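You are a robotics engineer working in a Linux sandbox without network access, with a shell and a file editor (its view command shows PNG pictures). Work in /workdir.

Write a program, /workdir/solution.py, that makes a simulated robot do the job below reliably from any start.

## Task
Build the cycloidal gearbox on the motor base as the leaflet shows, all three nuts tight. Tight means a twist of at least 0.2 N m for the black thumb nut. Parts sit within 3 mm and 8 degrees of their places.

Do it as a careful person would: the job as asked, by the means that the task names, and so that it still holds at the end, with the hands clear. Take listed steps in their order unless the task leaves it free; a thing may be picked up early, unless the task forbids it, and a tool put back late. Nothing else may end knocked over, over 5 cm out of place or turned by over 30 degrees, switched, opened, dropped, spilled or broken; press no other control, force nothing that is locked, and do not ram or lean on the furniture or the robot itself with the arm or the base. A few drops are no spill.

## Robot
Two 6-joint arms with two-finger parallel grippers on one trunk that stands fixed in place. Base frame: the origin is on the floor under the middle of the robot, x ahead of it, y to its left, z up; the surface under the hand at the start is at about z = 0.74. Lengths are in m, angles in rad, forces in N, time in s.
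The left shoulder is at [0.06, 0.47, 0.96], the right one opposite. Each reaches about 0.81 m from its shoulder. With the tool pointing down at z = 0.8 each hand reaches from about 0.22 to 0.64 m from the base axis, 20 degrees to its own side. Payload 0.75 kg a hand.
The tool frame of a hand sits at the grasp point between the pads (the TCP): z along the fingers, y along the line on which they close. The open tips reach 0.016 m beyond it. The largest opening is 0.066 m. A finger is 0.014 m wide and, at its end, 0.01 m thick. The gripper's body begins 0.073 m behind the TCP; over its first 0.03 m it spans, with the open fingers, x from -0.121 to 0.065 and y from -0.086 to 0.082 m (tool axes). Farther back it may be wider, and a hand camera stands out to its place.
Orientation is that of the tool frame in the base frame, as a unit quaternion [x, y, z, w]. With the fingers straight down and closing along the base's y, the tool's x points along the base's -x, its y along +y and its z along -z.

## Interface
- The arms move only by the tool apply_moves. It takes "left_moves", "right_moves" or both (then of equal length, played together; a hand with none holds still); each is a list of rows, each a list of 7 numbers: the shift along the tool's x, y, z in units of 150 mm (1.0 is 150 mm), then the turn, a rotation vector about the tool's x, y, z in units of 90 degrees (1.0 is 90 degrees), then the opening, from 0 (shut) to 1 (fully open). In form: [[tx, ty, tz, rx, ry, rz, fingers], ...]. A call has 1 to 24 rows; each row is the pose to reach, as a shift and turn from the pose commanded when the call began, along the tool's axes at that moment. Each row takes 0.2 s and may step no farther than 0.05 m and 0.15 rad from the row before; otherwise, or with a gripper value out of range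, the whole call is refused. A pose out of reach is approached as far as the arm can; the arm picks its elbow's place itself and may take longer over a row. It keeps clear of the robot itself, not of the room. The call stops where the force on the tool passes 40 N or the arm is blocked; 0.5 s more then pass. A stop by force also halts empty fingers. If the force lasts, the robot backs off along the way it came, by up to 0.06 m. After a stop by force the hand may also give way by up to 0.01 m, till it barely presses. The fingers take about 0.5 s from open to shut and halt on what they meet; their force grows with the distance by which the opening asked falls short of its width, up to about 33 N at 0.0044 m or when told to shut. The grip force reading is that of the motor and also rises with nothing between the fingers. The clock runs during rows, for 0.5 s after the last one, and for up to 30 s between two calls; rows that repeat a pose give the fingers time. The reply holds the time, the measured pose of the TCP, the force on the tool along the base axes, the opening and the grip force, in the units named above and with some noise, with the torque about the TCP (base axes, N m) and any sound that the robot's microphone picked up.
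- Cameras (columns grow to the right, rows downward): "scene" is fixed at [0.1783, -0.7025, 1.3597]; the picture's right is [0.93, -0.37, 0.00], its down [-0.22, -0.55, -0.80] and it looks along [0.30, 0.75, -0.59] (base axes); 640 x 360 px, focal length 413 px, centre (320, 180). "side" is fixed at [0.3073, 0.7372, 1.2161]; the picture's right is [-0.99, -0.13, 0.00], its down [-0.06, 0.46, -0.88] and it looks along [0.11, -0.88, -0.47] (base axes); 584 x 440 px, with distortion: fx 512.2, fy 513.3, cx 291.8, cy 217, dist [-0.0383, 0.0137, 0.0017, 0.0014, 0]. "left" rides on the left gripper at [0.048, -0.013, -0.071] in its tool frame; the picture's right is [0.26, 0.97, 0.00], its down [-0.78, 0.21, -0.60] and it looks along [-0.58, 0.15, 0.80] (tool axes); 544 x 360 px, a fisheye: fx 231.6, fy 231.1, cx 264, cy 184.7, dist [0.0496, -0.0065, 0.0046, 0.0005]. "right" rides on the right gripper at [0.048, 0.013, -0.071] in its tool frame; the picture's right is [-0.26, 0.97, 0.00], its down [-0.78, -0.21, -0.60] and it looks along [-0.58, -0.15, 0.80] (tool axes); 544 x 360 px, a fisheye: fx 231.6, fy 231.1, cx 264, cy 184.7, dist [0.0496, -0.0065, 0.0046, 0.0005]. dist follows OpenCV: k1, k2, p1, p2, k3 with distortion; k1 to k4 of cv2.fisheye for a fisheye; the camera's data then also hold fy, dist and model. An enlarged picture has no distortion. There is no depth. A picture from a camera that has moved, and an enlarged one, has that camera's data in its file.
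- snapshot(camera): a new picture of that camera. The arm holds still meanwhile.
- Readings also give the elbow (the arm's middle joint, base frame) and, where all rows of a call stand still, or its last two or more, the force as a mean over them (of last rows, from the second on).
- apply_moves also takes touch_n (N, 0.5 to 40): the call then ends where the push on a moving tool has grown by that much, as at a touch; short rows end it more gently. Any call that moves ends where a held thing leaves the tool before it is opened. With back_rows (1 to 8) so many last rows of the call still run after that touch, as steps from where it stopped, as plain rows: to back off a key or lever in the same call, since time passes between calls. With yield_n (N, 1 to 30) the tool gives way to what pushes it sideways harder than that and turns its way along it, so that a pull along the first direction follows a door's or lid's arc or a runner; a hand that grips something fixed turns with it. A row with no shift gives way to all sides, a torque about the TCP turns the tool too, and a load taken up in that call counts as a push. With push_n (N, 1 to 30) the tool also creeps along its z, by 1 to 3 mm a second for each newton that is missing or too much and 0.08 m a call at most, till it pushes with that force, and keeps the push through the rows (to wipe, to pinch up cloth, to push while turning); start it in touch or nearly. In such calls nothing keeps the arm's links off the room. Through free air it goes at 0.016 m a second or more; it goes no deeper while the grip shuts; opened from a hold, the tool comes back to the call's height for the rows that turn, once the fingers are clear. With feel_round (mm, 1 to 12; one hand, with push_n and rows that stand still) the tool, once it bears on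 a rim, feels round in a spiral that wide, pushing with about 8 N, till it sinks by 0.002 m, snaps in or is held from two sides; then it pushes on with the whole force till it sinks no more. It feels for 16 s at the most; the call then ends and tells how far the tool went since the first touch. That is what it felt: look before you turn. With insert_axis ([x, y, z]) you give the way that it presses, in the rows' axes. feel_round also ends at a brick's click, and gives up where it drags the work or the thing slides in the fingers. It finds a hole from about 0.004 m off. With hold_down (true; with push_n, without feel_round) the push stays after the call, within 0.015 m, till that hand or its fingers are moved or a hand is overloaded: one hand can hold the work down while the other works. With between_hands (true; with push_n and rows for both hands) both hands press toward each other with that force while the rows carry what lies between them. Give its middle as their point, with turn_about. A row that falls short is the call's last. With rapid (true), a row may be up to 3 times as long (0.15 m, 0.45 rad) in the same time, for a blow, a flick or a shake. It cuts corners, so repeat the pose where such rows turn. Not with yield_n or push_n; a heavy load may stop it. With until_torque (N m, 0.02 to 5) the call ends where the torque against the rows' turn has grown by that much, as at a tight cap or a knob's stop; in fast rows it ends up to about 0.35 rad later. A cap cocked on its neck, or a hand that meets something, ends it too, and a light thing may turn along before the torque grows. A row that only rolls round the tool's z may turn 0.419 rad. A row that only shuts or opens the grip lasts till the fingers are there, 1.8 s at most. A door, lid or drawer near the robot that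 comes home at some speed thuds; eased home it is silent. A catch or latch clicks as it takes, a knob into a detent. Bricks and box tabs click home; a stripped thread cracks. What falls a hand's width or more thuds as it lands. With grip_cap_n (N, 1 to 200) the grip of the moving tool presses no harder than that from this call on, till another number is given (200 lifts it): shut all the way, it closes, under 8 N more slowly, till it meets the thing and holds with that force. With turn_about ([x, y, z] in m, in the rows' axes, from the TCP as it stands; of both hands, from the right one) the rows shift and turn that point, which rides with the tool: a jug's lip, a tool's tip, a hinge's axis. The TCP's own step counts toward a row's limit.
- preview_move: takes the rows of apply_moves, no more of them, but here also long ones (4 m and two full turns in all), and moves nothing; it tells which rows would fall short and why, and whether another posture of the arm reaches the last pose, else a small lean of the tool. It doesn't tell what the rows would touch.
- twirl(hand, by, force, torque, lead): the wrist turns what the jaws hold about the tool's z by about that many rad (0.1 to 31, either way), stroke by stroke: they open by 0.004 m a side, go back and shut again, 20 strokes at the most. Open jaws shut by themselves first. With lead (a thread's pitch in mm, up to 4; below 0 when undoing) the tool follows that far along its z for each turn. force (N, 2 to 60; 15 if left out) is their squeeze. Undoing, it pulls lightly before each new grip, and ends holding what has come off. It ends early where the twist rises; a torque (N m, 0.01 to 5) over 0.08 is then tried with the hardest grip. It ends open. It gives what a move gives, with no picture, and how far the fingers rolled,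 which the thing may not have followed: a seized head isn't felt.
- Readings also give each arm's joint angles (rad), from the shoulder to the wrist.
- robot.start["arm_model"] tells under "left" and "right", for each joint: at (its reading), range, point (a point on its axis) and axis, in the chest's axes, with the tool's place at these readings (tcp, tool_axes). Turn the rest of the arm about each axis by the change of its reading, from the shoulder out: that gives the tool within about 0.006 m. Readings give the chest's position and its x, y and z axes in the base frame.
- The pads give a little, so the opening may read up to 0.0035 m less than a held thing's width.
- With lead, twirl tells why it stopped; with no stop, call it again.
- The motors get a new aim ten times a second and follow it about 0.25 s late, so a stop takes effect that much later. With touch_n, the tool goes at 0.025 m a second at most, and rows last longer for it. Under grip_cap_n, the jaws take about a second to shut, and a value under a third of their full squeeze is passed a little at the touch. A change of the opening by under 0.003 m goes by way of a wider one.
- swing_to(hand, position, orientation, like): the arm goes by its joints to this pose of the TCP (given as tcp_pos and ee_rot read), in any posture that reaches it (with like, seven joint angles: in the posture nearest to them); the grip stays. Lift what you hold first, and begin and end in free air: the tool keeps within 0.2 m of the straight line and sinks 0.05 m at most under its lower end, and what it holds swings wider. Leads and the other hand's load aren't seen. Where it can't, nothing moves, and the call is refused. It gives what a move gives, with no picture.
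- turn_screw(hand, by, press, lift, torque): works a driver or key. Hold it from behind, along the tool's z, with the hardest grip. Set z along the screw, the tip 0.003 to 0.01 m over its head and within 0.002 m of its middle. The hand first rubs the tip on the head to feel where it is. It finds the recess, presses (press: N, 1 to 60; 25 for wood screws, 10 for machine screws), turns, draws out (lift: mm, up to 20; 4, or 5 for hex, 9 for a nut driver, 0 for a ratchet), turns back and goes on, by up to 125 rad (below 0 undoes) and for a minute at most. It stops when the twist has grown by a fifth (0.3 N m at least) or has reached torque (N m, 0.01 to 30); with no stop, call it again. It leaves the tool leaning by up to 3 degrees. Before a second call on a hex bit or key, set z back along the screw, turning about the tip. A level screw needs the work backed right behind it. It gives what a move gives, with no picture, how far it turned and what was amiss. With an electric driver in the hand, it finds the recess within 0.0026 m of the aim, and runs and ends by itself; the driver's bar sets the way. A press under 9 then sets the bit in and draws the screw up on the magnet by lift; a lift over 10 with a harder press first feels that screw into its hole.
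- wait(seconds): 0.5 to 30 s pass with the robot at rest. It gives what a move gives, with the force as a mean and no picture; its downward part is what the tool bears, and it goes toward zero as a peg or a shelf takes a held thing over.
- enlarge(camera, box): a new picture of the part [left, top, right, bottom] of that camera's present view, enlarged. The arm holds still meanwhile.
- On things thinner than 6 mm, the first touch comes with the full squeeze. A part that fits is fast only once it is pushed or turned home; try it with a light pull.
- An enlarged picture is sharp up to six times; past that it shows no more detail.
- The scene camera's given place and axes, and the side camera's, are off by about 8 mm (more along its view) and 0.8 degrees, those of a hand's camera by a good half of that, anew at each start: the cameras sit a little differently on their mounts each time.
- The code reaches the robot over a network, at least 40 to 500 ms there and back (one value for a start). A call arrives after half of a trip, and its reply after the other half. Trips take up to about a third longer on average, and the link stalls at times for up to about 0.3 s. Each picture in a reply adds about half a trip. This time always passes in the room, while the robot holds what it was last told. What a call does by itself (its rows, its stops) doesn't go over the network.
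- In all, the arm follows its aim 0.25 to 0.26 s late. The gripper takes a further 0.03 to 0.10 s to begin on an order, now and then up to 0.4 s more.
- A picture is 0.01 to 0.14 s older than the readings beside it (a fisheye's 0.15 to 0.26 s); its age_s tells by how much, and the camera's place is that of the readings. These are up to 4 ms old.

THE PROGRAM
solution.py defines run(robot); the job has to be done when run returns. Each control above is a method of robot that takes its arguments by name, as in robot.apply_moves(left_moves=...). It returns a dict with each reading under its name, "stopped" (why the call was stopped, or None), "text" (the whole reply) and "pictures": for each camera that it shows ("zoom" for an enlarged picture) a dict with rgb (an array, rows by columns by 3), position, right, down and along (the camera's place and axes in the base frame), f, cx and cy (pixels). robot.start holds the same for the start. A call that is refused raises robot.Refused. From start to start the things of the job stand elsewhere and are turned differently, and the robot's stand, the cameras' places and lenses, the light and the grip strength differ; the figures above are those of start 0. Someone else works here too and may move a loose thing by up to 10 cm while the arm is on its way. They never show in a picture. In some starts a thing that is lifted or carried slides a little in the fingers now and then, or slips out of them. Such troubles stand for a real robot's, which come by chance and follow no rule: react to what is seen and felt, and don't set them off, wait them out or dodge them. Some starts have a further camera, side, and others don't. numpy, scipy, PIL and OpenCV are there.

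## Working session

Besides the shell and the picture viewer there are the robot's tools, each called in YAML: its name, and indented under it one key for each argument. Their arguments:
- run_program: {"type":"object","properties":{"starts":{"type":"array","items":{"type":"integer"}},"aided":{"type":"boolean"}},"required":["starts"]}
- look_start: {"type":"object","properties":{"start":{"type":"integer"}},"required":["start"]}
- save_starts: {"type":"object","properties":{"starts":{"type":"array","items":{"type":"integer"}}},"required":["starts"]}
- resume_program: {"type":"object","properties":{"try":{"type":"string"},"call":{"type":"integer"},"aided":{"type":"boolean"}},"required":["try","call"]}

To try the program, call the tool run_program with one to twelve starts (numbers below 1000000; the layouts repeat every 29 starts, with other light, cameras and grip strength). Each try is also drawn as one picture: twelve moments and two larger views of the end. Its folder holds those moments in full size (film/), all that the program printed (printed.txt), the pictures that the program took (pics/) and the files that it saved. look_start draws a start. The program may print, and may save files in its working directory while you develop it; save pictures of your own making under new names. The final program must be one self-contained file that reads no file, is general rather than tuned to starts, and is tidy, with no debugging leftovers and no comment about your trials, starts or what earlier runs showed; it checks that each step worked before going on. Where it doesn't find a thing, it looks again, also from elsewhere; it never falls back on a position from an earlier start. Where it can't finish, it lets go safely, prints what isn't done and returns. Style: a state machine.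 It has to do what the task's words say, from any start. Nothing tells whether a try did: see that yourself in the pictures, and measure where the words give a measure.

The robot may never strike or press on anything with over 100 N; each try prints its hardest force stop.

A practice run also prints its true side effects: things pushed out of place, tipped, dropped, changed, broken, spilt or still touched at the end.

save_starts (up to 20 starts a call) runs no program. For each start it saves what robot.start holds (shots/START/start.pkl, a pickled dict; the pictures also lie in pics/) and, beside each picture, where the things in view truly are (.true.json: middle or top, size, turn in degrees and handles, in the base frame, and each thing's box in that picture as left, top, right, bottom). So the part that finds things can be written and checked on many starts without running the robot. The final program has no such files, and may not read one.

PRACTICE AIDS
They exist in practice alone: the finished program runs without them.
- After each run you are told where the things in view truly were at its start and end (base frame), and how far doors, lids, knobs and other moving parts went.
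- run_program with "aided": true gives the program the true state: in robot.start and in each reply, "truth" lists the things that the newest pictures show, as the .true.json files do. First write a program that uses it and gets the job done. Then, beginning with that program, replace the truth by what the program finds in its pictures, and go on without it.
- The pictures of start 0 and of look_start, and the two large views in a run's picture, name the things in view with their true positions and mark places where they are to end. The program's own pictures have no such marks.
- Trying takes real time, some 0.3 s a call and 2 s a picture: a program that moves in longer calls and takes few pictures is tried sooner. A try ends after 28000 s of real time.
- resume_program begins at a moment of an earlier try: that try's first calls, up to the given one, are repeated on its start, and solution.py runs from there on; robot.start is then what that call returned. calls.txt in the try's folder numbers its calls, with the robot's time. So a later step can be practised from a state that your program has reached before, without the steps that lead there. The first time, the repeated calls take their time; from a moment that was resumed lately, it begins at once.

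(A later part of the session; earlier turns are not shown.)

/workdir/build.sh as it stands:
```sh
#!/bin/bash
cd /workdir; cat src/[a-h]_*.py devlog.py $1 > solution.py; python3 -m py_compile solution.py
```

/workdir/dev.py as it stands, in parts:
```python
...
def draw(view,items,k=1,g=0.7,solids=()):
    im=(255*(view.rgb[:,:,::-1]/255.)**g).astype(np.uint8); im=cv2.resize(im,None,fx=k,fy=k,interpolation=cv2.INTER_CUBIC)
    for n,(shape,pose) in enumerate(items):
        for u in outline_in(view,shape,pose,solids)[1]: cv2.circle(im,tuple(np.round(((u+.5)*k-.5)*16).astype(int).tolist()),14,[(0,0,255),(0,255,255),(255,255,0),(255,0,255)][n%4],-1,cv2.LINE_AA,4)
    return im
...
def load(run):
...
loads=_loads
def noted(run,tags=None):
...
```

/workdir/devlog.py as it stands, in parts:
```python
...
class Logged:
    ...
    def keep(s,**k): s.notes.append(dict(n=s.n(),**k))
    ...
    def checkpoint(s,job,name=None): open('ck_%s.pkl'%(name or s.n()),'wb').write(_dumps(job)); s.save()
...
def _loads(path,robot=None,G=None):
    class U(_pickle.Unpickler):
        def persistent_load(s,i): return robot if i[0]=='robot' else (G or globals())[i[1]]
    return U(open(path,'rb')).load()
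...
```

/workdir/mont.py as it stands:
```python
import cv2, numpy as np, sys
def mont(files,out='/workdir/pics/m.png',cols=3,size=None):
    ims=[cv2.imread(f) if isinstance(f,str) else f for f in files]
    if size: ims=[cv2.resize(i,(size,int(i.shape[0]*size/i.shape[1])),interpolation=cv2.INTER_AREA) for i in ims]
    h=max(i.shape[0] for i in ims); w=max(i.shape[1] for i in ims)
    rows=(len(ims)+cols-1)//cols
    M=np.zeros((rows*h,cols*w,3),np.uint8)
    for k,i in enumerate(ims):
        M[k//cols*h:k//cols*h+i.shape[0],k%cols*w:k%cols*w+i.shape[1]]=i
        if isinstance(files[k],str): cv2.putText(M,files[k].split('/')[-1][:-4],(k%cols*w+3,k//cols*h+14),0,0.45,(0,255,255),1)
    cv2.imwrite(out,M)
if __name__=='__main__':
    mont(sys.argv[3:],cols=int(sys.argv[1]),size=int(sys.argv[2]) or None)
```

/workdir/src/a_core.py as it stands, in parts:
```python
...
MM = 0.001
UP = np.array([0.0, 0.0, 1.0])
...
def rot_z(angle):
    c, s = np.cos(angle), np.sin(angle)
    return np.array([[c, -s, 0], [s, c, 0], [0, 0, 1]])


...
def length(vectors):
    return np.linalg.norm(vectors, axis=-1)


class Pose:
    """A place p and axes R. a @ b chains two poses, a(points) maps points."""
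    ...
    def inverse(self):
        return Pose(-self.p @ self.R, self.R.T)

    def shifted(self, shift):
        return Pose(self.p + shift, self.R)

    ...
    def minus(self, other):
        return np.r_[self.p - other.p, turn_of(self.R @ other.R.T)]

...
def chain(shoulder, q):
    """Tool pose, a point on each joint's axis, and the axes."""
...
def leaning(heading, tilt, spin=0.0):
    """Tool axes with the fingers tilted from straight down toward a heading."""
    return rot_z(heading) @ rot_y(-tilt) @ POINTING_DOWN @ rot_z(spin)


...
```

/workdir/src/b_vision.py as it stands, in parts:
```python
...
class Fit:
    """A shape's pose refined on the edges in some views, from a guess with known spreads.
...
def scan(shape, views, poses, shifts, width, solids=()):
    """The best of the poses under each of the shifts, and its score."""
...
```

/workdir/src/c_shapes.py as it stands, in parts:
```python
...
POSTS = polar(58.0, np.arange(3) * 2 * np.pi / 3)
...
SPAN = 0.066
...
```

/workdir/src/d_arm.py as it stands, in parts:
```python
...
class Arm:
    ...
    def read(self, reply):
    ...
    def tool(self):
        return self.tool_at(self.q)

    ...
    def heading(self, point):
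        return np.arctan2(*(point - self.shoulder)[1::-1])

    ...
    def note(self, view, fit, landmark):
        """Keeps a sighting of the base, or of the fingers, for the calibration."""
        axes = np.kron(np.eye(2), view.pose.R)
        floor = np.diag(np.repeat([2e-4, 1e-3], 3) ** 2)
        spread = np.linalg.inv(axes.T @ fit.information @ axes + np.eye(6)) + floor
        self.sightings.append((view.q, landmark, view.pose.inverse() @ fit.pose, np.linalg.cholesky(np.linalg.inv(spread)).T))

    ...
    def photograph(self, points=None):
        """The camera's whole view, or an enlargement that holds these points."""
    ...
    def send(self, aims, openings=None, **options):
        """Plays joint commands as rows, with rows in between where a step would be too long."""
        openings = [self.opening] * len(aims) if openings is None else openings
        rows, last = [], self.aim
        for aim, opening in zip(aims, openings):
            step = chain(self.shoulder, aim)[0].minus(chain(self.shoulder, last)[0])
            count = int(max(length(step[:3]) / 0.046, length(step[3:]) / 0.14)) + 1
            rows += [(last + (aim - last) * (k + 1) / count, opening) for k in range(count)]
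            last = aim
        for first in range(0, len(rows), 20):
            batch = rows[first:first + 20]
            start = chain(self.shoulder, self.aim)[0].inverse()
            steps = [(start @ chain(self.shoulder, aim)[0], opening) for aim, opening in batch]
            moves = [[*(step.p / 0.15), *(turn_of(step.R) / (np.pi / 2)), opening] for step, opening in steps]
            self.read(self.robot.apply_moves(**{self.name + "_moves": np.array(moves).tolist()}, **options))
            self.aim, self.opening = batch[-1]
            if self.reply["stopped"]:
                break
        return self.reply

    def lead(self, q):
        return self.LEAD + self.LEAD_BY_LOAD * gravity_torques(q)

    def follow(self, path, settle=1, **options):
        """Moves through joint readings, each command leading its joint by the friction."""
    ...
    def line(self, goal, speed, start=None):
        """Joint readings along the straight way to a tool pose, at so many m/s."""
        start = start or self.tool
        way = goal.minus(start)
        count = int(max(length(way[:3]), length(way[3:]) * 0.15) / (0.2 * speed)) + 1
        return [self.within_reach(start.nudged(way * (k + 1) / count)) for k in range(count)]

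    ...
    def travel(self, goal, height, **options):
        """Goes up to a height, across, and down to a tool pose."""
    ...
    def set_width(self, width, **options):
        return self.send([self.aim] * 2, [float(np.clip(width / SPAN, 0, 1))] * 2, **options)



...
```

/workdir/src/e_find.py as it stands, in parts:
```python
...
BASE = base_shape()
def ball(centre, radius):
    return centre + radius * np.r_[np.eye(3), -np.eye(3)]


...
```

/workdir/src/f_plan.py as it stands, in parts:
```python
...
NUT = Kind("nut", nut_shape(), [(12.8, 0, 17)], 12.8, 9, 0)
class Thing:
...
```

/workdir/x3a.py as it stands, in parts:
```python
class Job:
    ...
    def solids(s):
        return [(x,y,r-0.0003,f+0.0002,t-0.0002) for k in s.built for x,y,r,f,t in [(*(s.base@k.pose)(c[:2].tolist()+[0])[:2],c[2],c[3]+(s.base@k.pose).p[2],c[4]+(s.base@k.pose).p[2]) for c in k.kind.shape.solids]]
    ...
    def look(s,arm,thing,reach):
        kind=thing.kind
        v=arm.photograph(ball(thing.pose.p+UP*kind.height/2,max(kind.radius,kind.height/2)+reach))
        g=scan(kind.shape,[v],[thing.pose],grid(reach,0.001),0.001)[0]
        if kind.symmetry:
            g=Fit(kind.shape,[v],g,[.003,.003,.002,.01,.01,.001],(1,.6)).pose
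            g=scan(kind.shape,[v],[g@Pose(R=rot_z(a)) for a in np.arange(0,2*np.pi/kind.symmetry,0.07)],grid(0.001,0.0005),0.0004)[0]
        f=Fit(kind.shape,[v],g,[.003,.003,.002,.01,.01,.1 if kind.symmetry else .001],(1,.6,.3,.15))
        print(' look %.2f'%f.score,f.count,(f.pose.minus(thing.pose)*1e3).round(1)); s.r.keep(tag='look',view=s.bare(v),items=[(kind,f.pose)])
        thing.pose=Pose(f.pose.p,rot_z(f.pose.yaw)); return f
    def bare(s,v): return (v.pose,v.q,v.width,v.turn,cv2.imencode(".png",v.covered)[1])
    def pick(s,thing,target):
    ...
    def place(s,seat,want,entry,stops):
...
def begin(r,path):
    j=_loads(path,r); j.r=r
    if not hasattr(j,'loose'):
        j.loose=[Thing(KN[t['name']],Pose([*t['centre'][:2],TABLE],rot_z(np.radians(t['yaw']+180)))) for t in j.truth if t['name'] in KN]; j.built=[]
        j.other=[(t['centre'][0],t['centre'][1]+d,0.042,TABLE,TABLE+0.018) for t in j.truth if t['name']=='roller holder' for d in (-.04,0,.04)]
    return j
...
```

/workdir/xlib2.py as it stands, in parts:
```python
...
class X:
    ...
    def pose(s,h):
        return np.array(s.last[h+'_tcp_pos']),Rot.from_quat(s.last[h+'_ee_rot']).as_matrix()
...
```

resume_program:
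  try: "runs/021_start0"
  call: 351

```text
start 0: the program ran to its end; ended at 904 s after 14 calls; force stops 0; side effects: gear cover is still touched; gear nut0 is still touched; picture: runs/022_start0/film.png
truly, at the start (base frame, m): brass cam middle [0.54, 0.023, 0.751], turned -177.0 degrees; steel roller middle [0.558, 0.071, 0.758], turned 154.0 degrees; steel roller middle [0.594, -0.047, 0.758], turned -143.0 degrees; steel roller middle [0.372, 0.137, 0.758], turned 85.0 degrees; steel roller middle [0.263, 0.263, 0.758], turned 33.0 degrees; steel roller middle [0.471, 0.227, 0.758], turned -117.0 degrees; steel roller middle [0.456, 0.162, 0.758], turned 78.0 degrees; steel roller middle [0.307, -0.178, 0.758], turned 161.0 degrees; green lobed disc middle [0.571, 0.144, 0.751], turned 97.0 degrees; purple output flange middle [0.585, 0.218, 0.768], turned 169.0 degrees; clear cover middle [0.553, -0.266, 0.75], turned -169.0 degrees; black thumb nut middle [0.274, -0.278, 0.748], turned -58.0 degrees; black thumb nut middle [0.232, -0.179, 0.748], turned 15.0 degrees; black thumb nut middle [0.407, -0.147, 0.748], turned 166.0 degrees; roller holder middle [0.29, 0.17, 0.749], turned -90.0 degrees; motor base middle [0.405, -0.02, 0.795], turned -90.0 degrees
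truly, at the end (base frame, m): steel roller middle [0.432, -0.04, 0.813], turned 135.0 degrees; steel roller middle [0.438, -0.012, 0.813], turned -172.0 degrees; steel roller middle [0.42, 0.011, 0.813], turned 104.0 degrees; steel roller middle [0.391, 0.01, 0.813], turned 83.0 degrees; steel roller middle [0.374, -0.012, 0.813], turned -167.0 degrees; steel roller middle [0.38, -0.04, 0.814], turned 38.0 degrees; steel roller middle [0.406, -0.052, 0.814], turned -147.0 degrees; green lobed disc middle [0.405, -0.021, 0.816], turned 91.0 degrees; purple output flange middle [0.406, -0.019, 0.835], turned 89.0 degrees; clear cover middle [0.4, -0.03, 0.843], turned 149.0 degrees; black thumb nut middle [0.377, -0.069, 0.853], turned -5.0 degrees; black thumb nut middle [0.232, -0.179, 0.748], turned 15.0 degrees; black thumb nut middle [0.407, -0.147, 0.748], turned 166.0 degrees; motor base middle [0.406, -0.019, 0.796], turned -90.0 degrees; roller holder middle [0.29, 0.17, 0.749], turned -90.0 degrees; pin rest middle [0.283, 0.48, 0.748], turned -90.0 degrees
gripper_force', 'right_joint angles', 'right_elbow', 'chest position', 'chest axes', 'fingers rolled', 'strokes', 'pictures']
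twirl t 762.5 [ 0.7  0.7 67.2] q5 3.03 F [-0.5, -0.9, -0.9] T [0.03, 0.04, 0.05] w 0.0252 13.2 the arm has no room for the strokes
1, 0.009]
right_contact_force: [-0.5, -0.9, -0.9]
right_ft_torque: [0.03, 0.04, 0.05]
right_width: 0.0252
right_gripper_force: 13.2
right_joint angles: [0.915, 0.634, 0.0, 1.269, -0.026, 1.225, 3.026]
right_elbow: [0.1978, -0.2921, 1.1656]
chest position: [-0.0001, 0.0, 0.9599]
chest axes: [[1.0, 0.0, 0.0], [0.0, 1.0, 0.0], [0.0, 0.0, 1.0]]
fingers rolled: 1.745
strokes: 5
stopped: the arm has no room for the strokes
  nut 0.87 [-0.0191  0.3175 40.3713]
twirl t 800.5 [ 0.7  0.7 66.3] q5 3.06 F [-3.7, -1.2, 0.3] T [0.21, -0.2, -0.03] w 0.0252 12.9 the arm has no room for the strokes
contact_force: [-3.7, -1.2, 0.3]
right_ft_torque: [0.21, -0.2, -0.03]
right_width: 0.0252
right_gripper_force: 12.9
right_joint angles: [0.906, 0.632, 0.0, 1.276, -0.005, 1.216, 3.06]
right_elbow: [0.1969, -0.2899, 1.1709]
chest position: [-0.0001, 0.0001, 0.9599]
chest axes: [[1.0, 0.0, -0.0001], [0.0, 1.0, -0.0001], [0.0001, 0.0001, 1.0]]
fingers rolled: 1.466
strokes: 4
stopped: the arm has no room for the strokes
  nut 0.86 [-0.3938  0.2966 40.1392]
twirl t 828.4 [ 0.6  0.2 65.3] q5 2.92 F [-0.1, -0.1, 0.0] T [0.23, -0.02, 0.02] w 0.0252 12.0 the arm has no room for the strokes
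1, 0.002]
right_contact_force: [-0.1, -0.1, 0.0]
right_ft_torque: [0.23, -0.02, 0.02]
right_width: 0.0252
right_gripper_force: 12.0
right_joint angles: [0.908, 0.632, 0.0, 1.281, -0.012, 1.211, 2.923]
right_elbow: [0.1986, -0.2946, 1.1679]
chest position: [-0.0001, 0.0, 0.9599]
chest axes: [[1.0, 0.0, 0.0], [0.0, 1.0, 0.0], [0.0, 0.0, 1.0]]
fingers rolled: 0.052
strokes: 3
stopped: the arm has no room for the strokes
  nut 0.86 [-0.096  -0.0328 39.8948]
twirl t 904.0 [ 1.1  4.2 53.6] q5 1.88 F [-0.9, 0.8, 4.5] T [0.03, 0.07, 0.01] w 0.0245 33.1 the arm has no room for the strokes
_mean force: [-1.9, -0.17, 4.54]
right_ft_torque: [0.03, 0.07, 0.01]
right_width: 0.0245
right_gripper_force: 33.1
right_joint angles: [0.906, 0.679, 0.0, 1.237, 0.007, 1.236, 1.885]
right_elbow: [0.2048, -0.2838, 1.1573]
chest position: [-0.0003, -0.0001, 0.9599]
chest axes: [[1.0, 0.0, 0.0002], [0.0, 1.0, 0.0001], [-0.0002, -0.0001, 1.0]]
fingers rolled: 0.367
strokes: 3
stopped: the arm has no room for the strokes
  nut 0.86 [ 1.9523  1.849  41.7165]
calls 14 real 476 s
```

```bash
cd /workdir && grep -v -e '^right_' -e '^left_' -e '^chest' runs/022_start0/printed.txt | cut -c1-260 | head -50; tail -14 runs/022_start0/calls.txt; grep -m1 -A3 '"range"\|range' -o start0/*.txt 2>/dev/null; python3 -c "
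import pickle;s=pickle.load(open('shots/0/start.pkl','rb'));print(s['arm_model']['right']['range'],s['arm_model']['left']['range'])"
```

```text
open t 681.1 [-2.4  0.4 63.6] q5 -2.35 F [1.0, 2.8, 4.1] T [-0.11, 0.16, -0.03] w 0.0327 0.0 None
  nut 0.86 [-0.3739  0.7564 41.4724]
centred t 685.3 [ 0.9  0.7 63.1] q5 -1.04 F [1.4, 3.2, 4.6] T [-0.2, 0.12, 0.03] w 0.0327 0.0 None
  nut 0.85 [ 0.0817  1.1662 41.2506]
twirl t 718.6 [ 0.4  0.5 66. ] q5 2.58 F [2.6, 3.3, 0.3] T [-0.22, -0.01, 0.07] w 0.025 12.4 the arm has no room for the strokes
006, 0.013]
fingers rolled: 3.718
strokes: 5
stopped: the arm has no room for the strokes
  nut 0.85 [ 0.0129  0.1623 40.4058]
t: 718.6
fingers rolled: 3.718
strokes: 5
stopped: the arm has no room for the strokes ['stopped', 'text', 't', 'left_tcp_pos', 'left_ee_rot', 'left_contact_force', 'left_ft_torque', 'left_width', 'left_gripper_force', 'left_joint angles', 'left_elbow', 'right_tcp_pos', 'right_ee_rot', 'right_contact_
twirl t 762.5 [ 0.7  0.7 67.2] q5 3.03 F [-0.5, -0.9, -0.9] T [0.03, 0.04, 0.05] w 0.0252 13.2 the arm has no room for the strokes
1, 0.009]
fingers rolled: 1.745
strokes: 5
stopped: the arm has no room for the strokes
  nut 0.87 [-0.0191  0.3175 40.3713]
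twirl t 800.5 [ 0.7  0.7 66.3] q5 3.06 F [-3.7, -1.2, 0.3] T [0.21, -0.2, -0.03] w 0.0252 12.9 the arm has no room for the strokes
contact_force: [-3.7, -1.2, 0.3]
fingers rolled: 1.466
strokes: 4
stopped: the arm has no room for the strokes
  nut 0.86 [-0.3938  0.2966 40.1392]
twirl t 828.4 [ 0.6  0.2 65.3] q5 2.92 F [-0.1, -0.1, 0.0] T [0.23, -0.02, 0.02] w 0.0252 12.0 the arm has no room for the strokes
1, 0.002]
fingers rolled: 0.052
strokes: 3
stopped: the arm has no room for the strokes
  nut 0.86 [-0.096  -0.0328 39.8948]
twirl t 904.0 [ 1.1  4.2 53.6] q5 1.88 F [-0.9, 0.8, 4.5] T [0.03, 0.07, 0.01] w 0.0245 33.1 the arm has no room for the strokes
_mean force: [-1.9, -0.17, 4.54]
fingers rolled: 0.367
strokes: 3
stopped: the arm has no room for the strokes
  nut 0.86 [ 1.9523  1.849  41.7165]
calls 14 real 476 s
352 681.1 s apply_moves
353 681.2 s enlarge
354 685.3 s apply_moves
355 685.4 s enlarge
356 718.6 s twirl
357 718.7 s enlarge
358 762.5 s twirl
359 762.6 s enlarge
360 800.5 s twirl
361 800.5 s enlarge
362 828.4 s twirl
363 828.5 s enlarge
364 904.0 s twirl
365 904.1 s enlarge
[[-3.05433, 3.05433], [-1.81514, 1.22173], [0.0, 0.0], [0.03491, 3.10669], [-3.05433, 3.05433], [-1.8326, 2.19911], [-3.05433, 3.05433]] [[-3.05433, 3.05433], [-1.81514, 1.22173], [0.0, 0.0], [0.03491, 3.10669], [-3.05433, 3.05433], [-1.8326, 2.19911], [-3.05433, 3.05433]]
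```

```bash
cd /workdir && cat x3.py > x3a.py && cat >> x3a.py <<'E'
def rd(a,tag=''):
    r=a.reply; print(tag,'%.0f'%r['t'],((J.b.inverse()@a.tool).p*1e3-post*1e3).round(1),'q5 %.2f'%a.q[5],'Fz',r[a.name+'_contact_force'][2],'Tz',r[a.name+'_ft_torque'][2],r[a.name+'_width'],r[a.name+'_gripper_force'],r['stopped'] or '')
post=np.r_[POSTS[2]*MM,0]
def seenut(j,arm):
    v=arm.photograph(ball(j.b(post+UP*0.045),0.025))
    g=scan(NUT.shape,[v],[j.b@Pose(post+UP*0.037)],np.arange(-8,9)[:,None]*UP*0.0005,0.0005)[0]
    f=Fit(NUT.shape,[v],g,[.001,.001,.002,.02,.02,.001],(1,.6,.3,.15)); print('  nut %.2f'%f.score,(((j.b.inverse()@f.pose).p-post)*1e3).round(1)); j.r.keep(tag='nut',view=j.bare(v),items=[(NUT,f.pose)])
def roll(arm,by,opening,step=0.4,**o):
    n=int(abs(by)/step)+1
    rows=[[0,0,0,0,0,by*(k+1)/n/(np.pi/2),opening] for k in range(n)]
    arm.read(arm.robot.apply_moves(**{arm.name+'_moves':rows},**o)); arm.aim=arm.aim+np.eye(6)[5]*by; arm.opening=opening
def main(r):
    global J
    J=j=begin(r,'/workdir/runs/021_start0/ck_19.pkl'); arm=j.arm
    arm.set_width(0.033); rd(arm,'open')
    h=arm.heading(j.b(post))
    g=Pose(j.b(post+UP*0.060),leaning(h+2.7,0))
    arm.follow(arm.line(g.shifted(UP*0.015),0.1)+arm.line(g,0.02,g.shifted(UP*0.015)),settle=2); rd(arm,'centred'); seenut(j,arm)
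    for k in range(9):
        arm.set_width(0,grip_cap_n=15)
        roll(arm,5.2,0,until_torque=0.15); rd(arm,'turned')
        if arm.reply['stopped']: print(arm.reply['text'][-200:]); break
        arm.set_width(0.033)
        roll(arm,-5.2,0.5); seenut(j,arm)
    r.checkpoint(j)
E
./build.sh x3a.py
```

```text
(no output)
```

resume_program:
  try: "runs/021_start0"
  call: 351

```text
start 0: the program ran to its end; ended at 759 s after 40 calls; force stops 0; side effects: gear nut0 is still touched; picture: runs/023_start0/film.png
truly, at the start (base frame, m): brass cam middle [0.54, 0.023, 0.751], turned -177.0 degrees; steel roller middle [0.558, 0.071, 0.758], turned 154.0 degrees; steel roller middle [0.594, -0.047, 0.758], turned -143.0 degrees; steel roller middle [0.372, 0.137, 0.758], turned 85.0 degrees; steel roller middle [0.263, 0.263, 0.758], turned 33.0 degrees; steel roller middle [0.471, 0.227, 0.758], turned -117.0 degrees; steel roller middle [0.456, 0.162, 0.758], turned 78.0 degrees; steel roller middle [0.307, -0.178, 0.758], turned 161.0 degrees; green lobed disc middle [0.571, 0.144, 0.751], turned 97.0 degrees; purple output flange middle [0.585, 0.218, 0.768], turned 169.0 degrees; clear cover middle [0.553, -0.266, 0.75], turned -169.0 degrees; black thumb nut middle [0.274, -0.278, 0.748], turned -58.0 degrees; black thumb nut middle [0.232, -0.179, 0.748], turned 15.0 degrees; black thumb nut middle [0.407, -0.147, 0.748], turned 166.0 degrees; roller holder middle [0.29, 0.17, 0.749], turned -90.0 degrees; motor base middle [0.405, -0.02, 0.795], turned -90.0 degrees
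truly, at the end (base frame, m): steel roller middle [0.432, -0.046, 0.812], turned 130.0 degrees; steel roller middle [0.44, -0.019, 0.812], turned -177.0 degrees; steel roller middle [0.423, 0.005, 0.812], turned 100.0 degrees; steel roller middle [0.395, 0.007, 0.812], turned 79.0 degrees; steel roller middle [0.376, -0.014, 0.812], turned -171.0 degrees; steel roller middle [0.38, -0.043, 0.812], turned 34.0 degrees; steel roller middle [0.405, -0.057, 0.812], turned -151.0 degrees; green lobed disc middle [0.407, -0.026, 0.815], turned 87.0 degrees; purple output flange middle [0.408, -0.024, 0.834], turned 86.0 degrees; clear cover middle [0.401, -0.035, 0.842], turned 146.0 degrees; black thumb nut middle [0.375, -0.072, 0.846], turned 79.0 degrees; black thumb nut middle [0.232, -0.179, 0.748], turned 15.0 degrees; black thumb nut middle [0.407, -0.147, 0.748], turned 166.0 degrees; motor base middle [0.407, -0.024, 0.795], turned -94.0 degrees; roller holder middle [0.29, 0.17, 0.749], turned -90.0 degrees; blue lock pin middle [0.281, 0.458, 0.755], turned -90.0 degrees
open 681 [-2.3  0.4 63.5] q5 -2.35 Fz 4.3 Tz -0.01 0.0327 0.0 
centred 684 [ 0.6 -0.  58.2] q5 -2.74 Fz 3.4 Tz -0.02 0.0327 0.1 
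  nut 0.85 [-0.4  0.4 41.2]
turned 689 [ 0.1  2.1 57.2] q5 2.44 Fz 0.1 Tz 0.09 0.0249 15.5 
  nut 0.85 [-0.4  0.5 40.5]
turned 700 [ 0.2  0.  55.3] q5 2.45 Fz 1.0 Tz 0.06 0.0244 12.4 
  nut 0.85 [-0.5  0.5 39.6]
turned 710 [ 0.1 -2.1 54.4] q5 2.45 Fz 4.6 Tz 0.05 0.0249 15.5 
  nut 0.86 [-0.8 -0.3 39. ]
turned 720 [-0.3 -2.4 53.3] q5 2.44 Fz 2.2 Tz 0.05 0.0249 13.0 
  nut 0.86 [-1.1 -1.  38.1]
turned 730 [-0.5 -1.2 52.4] q5 2.44 Fz 1.7 Tz 0.1 0.025 15.9 
  nut 0.86 [-1.1 -0.9 37.5]
turned 739 [-0.7 -1.6 51.7] q5 2.44 Fz -2.7 Tz 0.05 0.0247 15.7 
  nut 0.86 [-1.4 -1.2 36.7]
turned 750 [-0.7 -1.1 51.6] q5 2.45 Fz 0.1 Tz 0.0 0.0247 15.4 
  nut 0.86 [-1.5 -1.1 35.7]
turned 759 [-2.5 -1.5 51.6] q5 0.50 Fz 0.0 Tz -0.14 0.0251 13.5 stopped in row 10 (right hand): the torque grew by the amount asked; the commanded pose is now the measured one
: [-0.0001, 0.0, 0.9599]
chest axes: [[1.0, 0.0, 0.0], [0.0, 1.0, 0.0], [0.0, 0.0, 1.0]]
stopped in row 10 (right hand): the torque grew by the amount asked; the commanded pose is now the measured one
calls 40 real 228 s
```

```bash
cd /workdir && tail -1 runs/023_start0/calls.txt; python3 - <<'E'
s=open('x3a.py').read()
s=s[:s.index('def main(r):')]+'''def main(r):
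    global J
    J=j=begin(r,'/workdir/runs/023_start0/ck_40.pkl'); arm=j.arm; arm.aim=arm.q.copy()
    def base():
        v=arm.photograph(ball(j.b.p,0.07)); f=Fit(BASE,[v],j.b,[.004,.004,.002,.005,.005,.1],(3,2,1.5,1,.6,.3),j.solids()); j.b=f.pose; return '%.2f yaw %.1f'%(f.score,np.degrees(f.pose.yaw))
    arm.set_width(0.033,grip_cap_n=200); roll(arm,-1.5,0.5); rd(arm,'free-'); roll(arm,0.1,0.5); rd(arm,'free+'+base())
    arm.set_width(0); rd(arm,'shut')
    for k in range(10):
        roll(arm,0.02 if k<6 else 0.05,0); rd(arm,'step'); 
        if k%3==0: print(base())
    arm.set_width(0.033); rd(arm,'open'); print(base())
'''
open('x3a.py','w').write(s)
E
./build.sh x3a.py
```

```text
391 759.1 s apply_moves
```

resume_program:
  try: "runs/023_start0"
  call: 391

```text
start 0: the program ran to its end; ended at 774 s after 21 calls; force stops 0; side effects: none; picture: runs/024_start0/film.png
truly, at the start (base frame, m): brass cam middle [0.54, 0.023, 0.751], turned -177.0 degrees; steel roller middle [0.558, 0.071, 0.758], turned 154.0 degrees; steel roller middle [0.594, -0.047, 0.758], turned -143.0 degrees; steel roller middle [0.372, 0.137, 0.758], turned 85.0 degrees; steel roller middle [0.263, 0.263, 0.758], turned 33.0 degrees; steel roller middle [0.471, 0.227, 0.758], turned -117.0 degrees; steel roller middle [0.456, 0.162, 0.758], turned 78.0 degrees; steel roller middle [0.307, -0.178, 0.758], turned 161.0 degrees; green lobed disc middle [0.571, 0.144, 0.751], turned 97.0 degrees; purple output flange middle [0.585, 0.218, 0.768], turned 169.0 degrees; clear cover middle [0.553, -0.266, 0.75], turned -169.0 degrees; black thumb nut middle [0.274, -0.278, 0.748], turned -58.0 degrees; black thumb nut middle [0.232, -0.179, 0.748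], turned 15.0 degrees; black thumb nut middle [0.407, -0.147, 0.748], turned 166.0 degrees; roller holder middle [0.29, 0.17, 0.749], turned -90.0 degrees; motor base middle [0.405, -0.02, 0.795], turned -90.0 degrees
truly, at the end (base frame, m): steel roller middle [0.43, -0.047, 0.812], turned 129.0 degrees; steel roller middle [0.439, -0.02, 0.812], turned -178.0 degrees; steel roller middle [0.423, 0.004, 0.812], turned 100.0 degrees; steel roller middle [0.395, 0.006, 0.812], turned 78.0 degrees; steel roller middle [0.375, -0.014, 0.812], turned -172.0 degrees; steel roller middle [0.379, -0.043, 0.812], turned 33.0 degrees; steel roller middle [0.404, -0.057, 0.812], turned -152.0 degrees; green lobed disc middle [0.406, -0.026, 0.815], turned 86.0 degrees; purple output flange middle [0.407, -0.024, 0.834], turned 85.0 degrees; clear cover middle [0.4, -0.035, 0.842], turned 145.0 degrees; black thumb nut middle [0.373, -0.072, 0.846], turned 72.0 degrees; black thumb nut middle [0.232, -0.179, 0.748], turned 15.0 degrees; black thumb nut middle [0.407, -0.147, 0.748], turned 166.0 degrees; motor base middle [0.406, -0.024, 0.795], turned -95.0 degrees; roller holder middle [0.29, 0.17, 0.749], turned -90.0 degrees; blue lock pin middle [0.281, 0.458, 0.755], turned -90.0 degrees
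free- 762 [-4.6 -0.1 51.6] q5 -0.13 Fz -0.9 Tz -0.03 0.0331 0.5 
free+0.62 yaw -4.6 763 [-4.1 -0.1 50.7] q5 -0.04 Fz -0.1 Tz 0.03 0.0331 0.3 
shut 764 [-2.3 -1.2 50.9] q5 -0.03 Fz -0.4 Tz -0.01 0.0247 33.0 
step 765 [-2.3 -1.2 50.9] q5 -0.03 Fz 0.1 Tz 0.27 0.0247 33.0 
0.63 yaw -4.9
step 766 [-0.8 -1.5 50.8] q5 -0.02 Fz -0.1 Tz 0.26 0.0247 33.2 
step 767 [-0.8 -1.5 50.8] q5 0.01 Fz 0.2 Tz 0.21 0.0247 33.0 
step 768 [-0.9 -1.4 50.8] q5 0.03 Fz 1.0 Tz 0.21 0.0248 32.7 
0.63 yaw -4.8
step 768 [-1.  -1.1 50.6] q5 0.05 Fz 0.6 Tz 0.14 0.0248 33.1 
step 769 [-1.  -1.  50.6] q5 0.07 Fz 0.6 Tz 0.22 0.0248 32.9 
step 770 [-1.  -1.  50.7] q5 0.11 Fz -0.4 Tz 0.22 0.0247 32.9 
0.65 yaw -4.8
step 771 [-1.2 -0.9 50.3] q5 0.16 Fz -0.6 Tz 0.26 0.0244 33.2 
step 772 [-1.1 -0.9 50.3] q5 0.21 Fz 0.2 Tz 0.33 0.0244 33.8 
step 773 [-1.2 -0.8 50.3] q5 0.26 Fz 0.9 Tz 0.35 0.0244 33.0 
0.67 yaw -5.2
open 774 [-2.7  0.  50.6] q5 0.28 Fz 0.6 Tz 0.01 0.0333 0.0 
0.70 yaw -4.5
calls 21 real 84 s
```

```bash
cd /workdir && python3 - <<'E'
s=open('x3a.py').read()
s=s[:s.index('def main(r):')]+'''def main(r):
    global J
    J=j=begin(r,'/workdir/runs/023_start0/ck_40.pkl'); arm=j.arm; arm.aim=arm.q.copy()
    def tr():
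        arm.photograph(ball(j.b.p,0.07)); T=r.last_truth
        return [(t['name'][:5],t['yaw']) for t in T if t['name']=='motor base' or t['name']=='black thumb nut' and t['centre'][2]>0.8]
    arm.set_width(0.033,grip_cap_n=200); roll(arm,-2.5,0.5)
    g=Pose(j.b(post+UP*0.055),arm.tool.R); arm.follow(arm.line(g,0.02),settle=2)
    arm.set_width(0); rd(arm,'shut'); print(tr())
    for k in range(12):
        roll(arm,0.1,0,step=0.03); print('%.2f'%arm.q[5],arm.reply['right_ft_torque'][2],arm.width,tr())
    for k in range(10):
        roll(arm,-0.05,0,step=0.03); print('%.2f'%arm.q[5],arm.reply['right_ft_torque'][2],arm.width,tr())
    arm.set_width(0.033)
'''
open('x3a.py','w').write(s)
E
./build.sh x3a.py
```

```text
(no output)
```

resume_program:
  try: "runs/023_start0"
  call: 391
  aided: true

```text
start 0: the program ran to its end; ended at 797 s after 50 calls; force stops 0; side effects: none; picture: runs/025_start0/film.png
truly, at the start (base frame, m): brass cam middle [0.54, 0.023, 0.751], turned -177.0 degrees; steel roller middle [0.558, 0.071, 0.758], turned 154.0 degrees; steel roller middle [0.594, -0.047, 0.758], turned -143.0 degrees; steel roller middle [0.372, 0.137, 0.758], turned 85.0 degrees; steel roller middle [0.263, 0.263, 0.758], turned 33.0 degrees; steel roller middle [0.471, 0.227, 0.758], turned -117.0 degrees; steel roller middle [0.456, 0.162, 0.758], turned 78.0 degrees; steel roller middle [0.307, -0.178, 0.758], turned 161.0 degrees; green lobed disc middle [0.571, 0.144, 0.751], turned 97.0 degrees; purple output flange middle [0.585, 0.218, 0.768], turned 169.0 degrees; clear cover middle [0.553, -0.266, 0.75], turned -169.0 degrees; black thumb nut middle [0.274, -0.278, 0.748], turned -58.0 degrees; black thumb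 nut middle [0.232, -0.179, 0.748], turned 15.0 degrees; black thumb nut middle [0.407, -0.147, 0.748], turned 166.0 degrees; roller holder middle [0.29, 0.17, 0.749], turned -90.0 degrees; motor base middle [0.405, -0.02, 0.795], turned -90.0 degrees
truly, at the end (base frame, m): steel roller middle [0.431, -0.047, 0.812], turned 130.0 degrees; steel roller middle [0.44, -0.019, 0.812], turned -177.0 degrees; steel roller middle [0.423, 0.004, 0.812], turned 100.0 degrees; steel roller middle [0.395, 0.006, 0.812], turned 79.0 degrees; steel roller middle [0.375, -0.014, 0.812], turned -172.0 degrees; steel roller middle [0.38, -0.043, 0.812], turned 34.0 degrees; steel roller middle [0.405, -0.057, 0.812], turned -151.0 degrees; green lobed disc middle [0.407, -0.026, 0.815], turned 87.0 degrees; purple output flange middle [0.408, -0.024, 0.834], turned 86.0 degrees; clear cover middle [0.401, -0.035, 0.842], turned 146.0 degrees; black thumb nut middle [0.375, -0.072, 0.846], turned 75.0 degrees; black thumb nut middle [0.232, -0.179, 0.748], turned 15.0 degrees; black thumb nut middle [0.407, -0.147, 0.748], turned 166.0 degrees; motor base middle [0.407, -0.024, 0.795], turned -94.0 degrees; roller holder middle [0.29, 0.17, 0.749], turned -90.0 degrees; blue lock pin middle [0.281, 0.458, 0.755], turned -90.0 degrees
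shut 766 [-0.5 -0.2 55.9] q5 -0.27 Fz -0.2 Tz 0.07 0.0244 32.9 
[('black', 77.0), ('motor', -94.0)]
-0.19 0.29 0.0244 [('black', 72.0), ('motor', -94.0)]
-0.10 0.37 0.0247 [('black', 69.0), ('motor', -94.0)]
0.01 0.37 0.025 [('black', 68.0), ('motor', -94.0)]
0.11 0.25 0.025 [('black', 68.0), ('motor', -94.0)]
0.22 0.19 0.0253 [('black', 67.0), ('motor', -94.0)]
0.31 0.27 0.0247 [('black', 67.0), ('motor', -94.0)]
0.41 0.33 0.0247 [('black', 67.0), ('motor', -94.0)]
0.51 0.25 0.0247 [('black', 66.0), ('motor', -94.0)]
0.62 0.19 0.0247 [('black', 66.0), ('motor', -94.0)]
0.71 0.3 0.0247 [('black', 66.0), ('motor', -94.0)]
0.81 0.32 0.0247 [('black', 65.0), ('motor', -94.0)]
0.92 0.25 0.0248 [('black', 65.0), ('motor', -94.0)]
0.90 -0.27 0.0247 [('black', 65.0), ('motor', -94.0)]
0.85 -0.2 0.0247 [('black', 65.0), ('motor', -94.0)]
0.79 -0.13 0.0251 [('black', 66.0), ('motor', -94.0)]
0.75 -0.11 0.025 [('black', 66.0), ('motor', -94.0)]
0.70 -0.18 0.0243 [('black', 66.0), ('motor', -94.0)]
0.65 -0.21 0.0243 [('black', 66.0), ('motor', -94.0)]
0.61 -0.32 0.0244 [('black', 67.0), ('motor', -94.0)]
0.56 -0.29 0.0244 [('black', 69.0), ('motor', -94.0)]
0.50 -0.25 0.0244 [('black', 72.0), ('motor', -94.0)]
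0.45 -0.2 0.0244 [('black', 75.0), ('motor', -94.0)]
calls 50 real 167 s
```

```bash
cd /workdir && python3 - <<'E'
s=open('x3a.py').read()
s=s[:s.index('def main(r):')]+'''def main(r):
    global J,post,TILTS
    J=j=begin(r,'/workdir/runs/023_start0/ck_40.pkl'); arm=j.arm; arm.aim=arm.q.copy()
    arm.set_width(0.033,grip_cap_n=200); arm.follow(arm.line(arm.tool.shifted(UP*0.06),0.05))
    j.base=Pose([0.4074,-0.024,j.base.p[2]],rot_z(np.radians(-4))); j.built.append(Thing(NUT,Pose(post+UP*0.034)))
    post=np.r_[POSTS[0]*MM,0]
    t=min([t for t in j.loose if t.kind is NUT],key=lambda t:t.pose.p[0]); seat=Pose(post+UP*0.040)
    TILTS=np.array([0.3]); j.arms=[arm]
    j.place(seat,j.pick(t,j.base@seat),0.047,[0.038]); r.checkpoint(j)
    j.b=Fit(BASE,[arm.photograph(ball(j.base.p,0.07))],j.base,[.004,.004,.002,.005,.005,.1],(3,2,1.5,1,.6,.3),j.solids()).pose
    h=arm.heading(j.b(post)); ax=leaning(h,0.3,-2.6)
    g=Pose(j.b(post+UP*0.051)-ax[:,2]*0.010,ax); arm.opening=0.036/SPAN
    arm.travel(g.shifted(UP*0.02),0.9); arm.follow(arm.line(g,0.02),settle=2); rd(arm,'centred'); print((arm.tool.minus(g)*1e3).round(1)); seenut(j,arm); r.checkpoint(j)
    for k in range(9):
        arm.set_width(0,grip_cap_n=10)
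        roll(arm,5.2,0); rd(arm,'turned')
        arm.set_width(0.036)
        roll(arm,-5.2,0.036/SPAN); seenut(j,arm)
    r.checkpoint(j)
'''
open('x3a.py','w').write(s)
E
./build.sh x3a.py
```

```text
(no output)
```

resume_program:
  try: "runs/023_start0"
  call: 391

```text
start 0: the program ran to its end; ended at 772 s after 6 calls; force stops 0; side effects: none; picture: runs/026_start0/film.png
truly, at the start (base frame, m): brass cam middle [0.54, 0.023, 0.751], turned -177.0 degrees; steel roller middle [0.558, 0.071, 0.758], turned 154.0 degrees; steel roller middle [0.594, -0.047, 0.758], turned -143.0 degrees; steel roller middle [0.372, 0.137, 0.758], turned 85.0 degrees; steel roller middle [0.263, 0.263, 0.758], turned 33.0 degrees; steel roller middle [0.471, 0.227, 0.758], turned -117.0 degrees; steel roller middle [0.456, 0.162, 0.758], turned 78.0 degrees; steel roller middle [0.307, -0.178, 0.758], turned 161.0 degrees; green lobed disc middle [0.571, 0.144, 0.751], turned 97.0 degrees; purple output flange middle [0.585, 0.218, 0.768], turned 169.0 degrees; clear cover middle [0.553, -0.266, 0.75], turned -169.0 degrees; black thumb nut middle [0.274, -0.278, 0.748], turned -58.0 degrees; black thumb nut middle [0.232, -0.179, 0.748], turned 15.0 degrees; black thumb nut middle [0.407, -0.147, 0.748], turned 166.0 degrees; roller holder middle [0.29, 0.17, 0.749], turned -90.0 degrees; motor base middle [0.405, -0.02, 0.795], turned -90.0 degrees
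truly, at the end (base frame, m): steel roller middle [0.431, -0.046, 0.812], turned 130.0 degrees; steel roller middle [0.44, -0.019, 0.812], turned -177.0 degrees; steel roller middle [0.423, 0.005, 0.812], turned 100.0 degrees; steel roller middle [0.395, 0.006, 0.812], turned 79.0 degrees; steel roller middle [0.375, -0.014, 0.812], turned -172.0 degrees; steel roller middle [0.38, -0.043, 0.812], turned 34.0 degrees; steel roller middle [0.405, -0.057, 0.812], turned -151.0 degrees; green lobed disc middle [0.407, -0.026, 0.815], turned 87.0 degrees; purple output flange middle [0.408, -0.024, 0.834], turned 86.0 degrees; clear cover middle [0.401, -0.035, 0.842], turned 146.0 degrees; black thumb nut middle [0.375, -0.072, 0.846], turned 77.0 degrees; black thumb nut middle [0.232, -0.179, 0.748], turned 15.0 degrees; black thumb nut middle [0.407, -0.147, 0.748], turned 166.0 degrees; motor base middle [0.407, -0.024, 0.795], turned -94.0 degrees; roller holder middle [0.29, 0.17, 0.749], turned -90.0 degrees; blue lock pin middle [0.281, 0.458, 0.755], turned -90.0 degrees
plan nut right [0.53 1.22 0.3  5.93]
 look 0.05 212 [-4.8  1.4 -0.9  1.1  2.8  0. ]
plan nut right [0.62 1.4  0.3  5.76]
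Traceback (most recent call last):
  File "solution.py", line 921, in run
    try: main(r)
         ~~~~^^^
  File "solution.py", line 1056, in main
    j.place(seat,j.pick(t,j.base@seat),0.047,[0.038]); r.checkpoint(j)
                 ~~~~~~^^^^^^^^^^^^^^^
  File "solution.py", line 965, in pick
    arm.travel(gripping(kind,thing.pose.p,h,t).shifted(UP*(kind.height-kind.grip_height+0.025)),0.92)
    ~~~~~~~~~~^^^^^^^^^^^^^^^^^^^^^^^^^^^^^^^^^^^^^^^^^^^^^^^^^^^^^^^^^^^^^^^^^^^^^^^^^^^^^^^^^^^^^^^
  File "solution.py", line 682, in travel
    return self.follow(path, settle=2, **options)
           ~~~~~~~~~~~^^^^^^^^^^^^^^^^^^^^^^^^^^^
  File "solution.py", line 659, in follow
    return self.send(aims + aims[-1:] * settle, **options)
           ~~~~~~~~~^^^^^^^^^^^^^^^^^^^^^^^^^^^^^^^^^^^^^^
  File "solution.py", line 639, in send
    self.read(self.robot.apply_moves(**{self.name + "_moves": np.array(moves).tolist()}, **options))
              ~~~~~~~~~~~~~~~~~~~~~~^^^^^^^^^^^^^^^^^^^^^^^^^^^^^^^^^^^^^^^^^^^^^^^^^^^^^^^^^^^^^^^
  File "solution.py", line 898, in f
    try: r=getattr(s.r,name)(**k)
           ~~~~~~~~~~~~~~~~~^^^^^
Refused: row 7 steps farther than a row can; nothing moved

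calls 6 real 19 s
```

```bash
cd /workdir && cat > h8.py <<'E'
from dev import *
log,notes=load(26)
for n,(name,k,r,t) in enumerate(log):
    if name=='apply_moves':
        h=[x for x in k if x.endswith('moves')][0][:-6]; M=np.array(k[h+'_moves'])
        if 'refused' in r: print((M[:9,:3]*150).round(1),(M[:9,3:6]*np.pi/2).round(2)); continue
        print(n,h,len(M),(M[-1,:3]*150).round(1),(M[-1,3:6]*np.pi/2*1e3).round(0),r[h+'_tcp_pos'],np.array(r[h+'_joint angles'])[[0,1,3,4,5,6]],r[h+'_contact_force'],r['stopped'])
    if name=='enlarge': print(k)
V=noted(26); cv2.imwrite('/tmp/a.png',draw(V[0],[(NUT.shape,V[0].note['items'][0][1])]))
E
python3 h8.py
```

```text
1 right 2 [0. 0. 0.] [0. 0. 0.] [0.3708, -0.0664, 0.8534] [ 0.925  0.649  1.297 -0.028  1.189  1.367] [4.6, 4.8, 2.7] None
2 right 14 [ -6.    0.2 -86.3] [-48. -38. 873.] [0.3742, -0.0703, 0.9228] [ 0.934  0.571  1.194 -0.075  1.37   2.244] [-0.8, -2.3, -7.2] None
3 right 20 [ 56.1 -94.2 -14.5] [-184.  -59. -849.] [0.2678, -0.0392, 0.9365] [ 1.213  0.372  1.497 -0.241  1.154  1.754] [4.8, 12.8, 0.6] None
4 right 16 [ 93.7 -45.3 125.8] [ -55.  -68. -892.] [0.2, -0.0277, 0.8268] [ 1.396  0.471  1.772 -0.459  0.764  1.26 ] [0.1, 2.9, 3.8] None
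{'camera': 'right', 'box': [30, 78, 100, 148]}
[[ -13.5   -6.6    1.7]
 [ -26.5  -14.7    3. ]
 [ -38.9  -24.2    3.7]
 [ -51.1  -35.2    3.8]
 [ -63.   -47.5    3.1]
 [ -74.8  -61.     1.5]
 [ -86.5  -75.6   -1.1]
 [ -98.3  -91.    -4.8]
 [-110.  -107.2   -9.8]] [[ 0.01  0.02  0.12]
 [ 0.03  0.04  0.25]
 [ 0.05  0.05  0.37]
 [ 0.09  0.06  0.5 ]
 [ 0.14  0.07  0.63]
 [ 0.19  0.06  0.77]
 [ 0.26  0.04  0.9 ]
 [ 0.32  0.01  1.04]
 [ 0.39 -0.04  1.19]]
```

View /tmp/a.png

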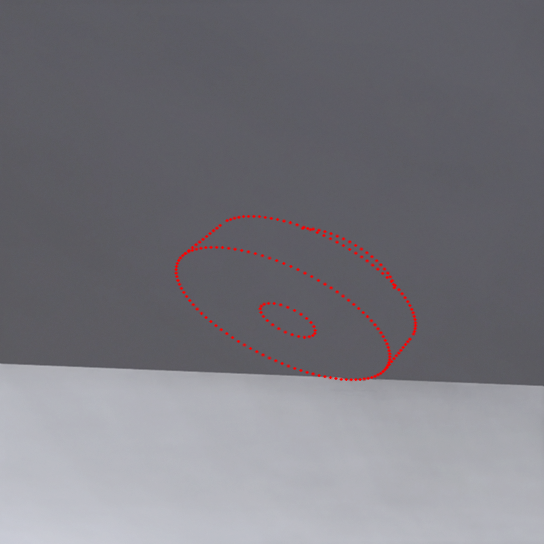

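```bash
cd /workdir && python3 - <<'E'
from dev import *
for run,n in ((23,-1),(23,-2),(24,0),(24,1),(26,0),(26,1)):
    log,notes=_loads(glob.glob('runs/%03d_*/log.pkl'%run)[0]); r=log[n][2]; print(run,n,r.get('t'),r['right_joint angles'],r['right_ft_torque'],r.get('stopped'))
E
tail -3 runs/023_start0/calls.txt; sed -n 389,394p runs/026_start0/calls.txt
```

```text
389 754.6 s enlarge
390 756.1 s apply_moves
391 759.1 s apply_moves
389 754.6 s enlarge
390 756.1 s apply_moves
391 759.3 s apply_moves
392 760.3 s apply_moves
393 763.7 s apply_moves
394 768.4 s apply_movesTraceback (most recent call last):
  File "<stdin>", line 3, in <module>
NameError: name '_loads' is not defined. Did you mean: 'loads'?
```

```bash
cd /workdir && python3 - <<'E'
from dev import *
for run,n in ((23,-1),(23,-2),(24,0),(24,1),(26,0),(26,1)):
    log,notes=loads(glob.glob('runs/%03d_*/log.pkl'%run)[0]); r=log[n][2]; print(run,n,r.get('t'),r['right_joint angles'],r['right_ft_torque'],r.get('stopped'))
E
```

```text
23 -1 759.1 [0.918, 0.649, 0.0, 1.297, -0.03, 1.194, 0.503] [0.09, -0.04, -0.14] stopped in row 10 (right hand): the torque grew by the amount asked; the commanded pose is now the measured one
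23 -2 756.1 [0.918, 0.649, 0.0, 1.297, -0.031, 1.192, -2.747] [-0.19, 0.15, -0.02] None
24 0 759.3 [0.925, 0.649, 0.0, 1.295, -0.028, 1.19, 1.381] [0.15, -0.18, -0.12] stopped in row 13 (right hand): the torque grew by the amount asked; the commanded pose is now the measured one
24 1 760.3 [0.925, 0.649, 0.0, 1.297, -0.028, 1.189, 1.367] [-0.04, 0.09, -0.06] None
26 0 759.3 [0.925, 0.649, 0.0, 1.295, -0.028, 1.19, 1.381] [0.15, -0.18, -0.12] stopped in row 13 (right hand): the torque grew by the amount asked; the commanded pose is now the measured one
26 1 760.3 [0.925, 0.649, 0.0, 1.297, -0.028, 1.189, 1.367] [-0.04, 0.08, -0.06] None
```

```bash
cd /workdir && python3 - <<'E'
s=open('src/d_arm.py').read()
a=s.index("        rows, last = [], self.aim\n"); b=s.index("        for first in range(0, len(rows), 20):")
s=s[:a]+'''        rows, last = [], self.aim
        for aim, opening in zip(aims, openings):
            rows += [(between, opening) for between in self.steps(last, aim)]
            last = aim
'''+s[b:]
s=s.replace('''    def lead(self, q):''','''    def steps(self, start, end):
        """The fewest even steps between two joint commands of which none is too long for a row."""
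        for count in itertools.count(1):
            aims = np.linspace(start, end, count + 1)
            tools = [chain(self.shoulder, aim)[0] for aim in aims]
            steps = np.array([after.minus(before) for before, after in zip(tools, tools[1:])])
            if length(steps[:, :3]).max() < 0.047 and length(steps[:, 3:]).max() < 0.143:
                return aims[1:]

    def lead(self, q):''')
open('src/d_arm.py','w').write(s)
s=open('src/a_core.py').read(); open('src/a_core.py','w').write('import itertools\n\n'+s)
s=open('x3a.py').read()
s=s.replace("arm=j.arm; arm.aim=arm.q.copy()","arm=j.arm; arm.read(r.start); arm.aim=arm.q.copy()").replace("print(' look %.2f'%f.score","assert f.score>.5; print(' look %.2f'%f.score")
open('x3a.py','w').write(s)
E
./build.sh x3a.py
```

```text
(no output)
```

resume_program:
  try: "runs/023_start0"
  call: 391

```text
start 0: the program ran to its end; ended at 769 s after 5 calls; force stops 0; side effects: none; picture: runs/027_start0/film.png
truly, at the start (base frame, m): brass cam middle [0.54, 0.023, 0.751], turned -177.0 degrees; steel roller middle [0.558, 0.071, 0.758], turned 154.0 degrees; steel roller middle [0.594, -0.047, 0.758], turned -143.0 degrees; steel roller middle [0.372, 0.137, 0.758], turned 85.0 degrees; steel roller middle [0.263, 0.263, 0.758], turned 33.0 degrees; steel roller middle [0.471, 0.227, 0.758], turned -117.0 degrees; steel roller middle [0.456, 0.162, 0.758], turned 78.0 degrees; steel roller middle [0.307, -0.178, 0.758], turned 161.0 degrees; green lobed disc middle [0.571, 0.144, 0.751], turned 97.0 degrees; purple output flange middle [0.585, 0.218, 0.768], turned 169.0 degrees; clear cover middle [0.553, -0.266, 0.75], turned -169.0 degrees; black thumb nut middle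 [0.274, -0.278, 0.748], turned -58.0 degrees; black thumb nut middle [0.232, -0.179, 0.748], turned 15.0 degrees; black thumb nut middle [0.407, -0.147, 0.748], turned 166.0 degrees; roller holder middle [0.29, 0.17, 0.749], turned -90.0 degrees; motor base middle [0.405, -0.02, 0.795], turned -90.0 degrees
truly, at the end (base frame, m): steel roller middle [0.431, -0.046, 0.812], turned 130.0 degrees; steel roller middle [0.44, -0.019, 0.812], turned -177.0 degrees; steel roller middle [0.423, 0.005, 0.812], turned 100.0 degrees; steel roller middle [0.395, 0.006, 0.812], turned 79.0 degrees; steel roller middle [0.375, -0.014, 0.812], turned -172.0 degrees; steel roller middle [0.38, -0.043, 0.812], turned 34.0 degrees; steel roller middle [0.405, -0.057, 0.812], turned -151.0 degrees; green lobed disc middle [0.407, -0.026, 0.815], turned 87.0 degrees; purple output flange middle [0.408, -0.024, 0.834], turned 86.0 degrees; clear cover middle [0.401, -0.035, 0.842], turned 146.0 degrees; black thumb nut middle [0.375, -0.072, 0.846], turned 77.0 degrees; black thumb nut middle [0.232, -0.179, 0.748], turned 15.0 degrees; black thumb nut middle [0.407, -0.147, 0.748], turned 166.0 degrees; motor base middle [0.407, -0.024, 0.795], turned -94.0 degrees; dial plate middle [0.385, -0.43, 0.745], turned -90.0 degrees; blue lock pin middle [0.281, 0.458, 0.755], turned -90.0 degrees
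plan nut right [0.53 1.22 0.3  5.93]
 look 0.84 185 [-3.1  0.2  0.3 -5.6  6.3  0. ]
plan nut right [0.31 1.22 0.3  5.93]
Traceback (most recent call last):
  File "solution.py", line 930, in run
    try: main(r)
         ~~~~^^^
  File "solution.py", line 1065, in main
    j.place(seat,j.pick(t,j.base@seat),0.047,[0.038]); r.checkpoint(j)
                 ~~~~~~^^^^^^^^^^^^^^^
  File "solution.py", line 978, in pick
    arm.follow(arm.line(goal.shifted(UP*(kind.height-kind.grip_height+0.01)),0.04)+arm.line(goal,0.04,goal.shifted(UP*(kind.height-kind.grip_height+0.01))),settle=2)
                                                                                   ~~~~~~~~^^^^^^^^^^^^^^^^^^^^^^^^^^^^^^^^^^^^^^^^^^^^^^^^^^^^^^^^^^^^^^^^
  File "solution.py", line 675, in line
    return [self.within_reach(start.nudged(way * (k + 1) / count)) for k in range(count)]
            ~~~~~~~~~~~~~~~~~^^^^^^^^^^^^^^^^^^^^^^^^^^^^^^^^^^^^^
  File "solution.py", line 570, in within_reach
    raise Trouble("the %s arm cannot take a pose" % self.name)
<run_path>.Trouble: the right arm cannot take a pose

calls 5 real 16 s
```

```bash
cd /workdir && sed -i 's/key=lambda t:t.pose.p\[0\]); seat/key=lambda t:-t.pose.p[0]); seat/' x3a.py && ./build.sh x3a.py
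```

```text
(no output)
```

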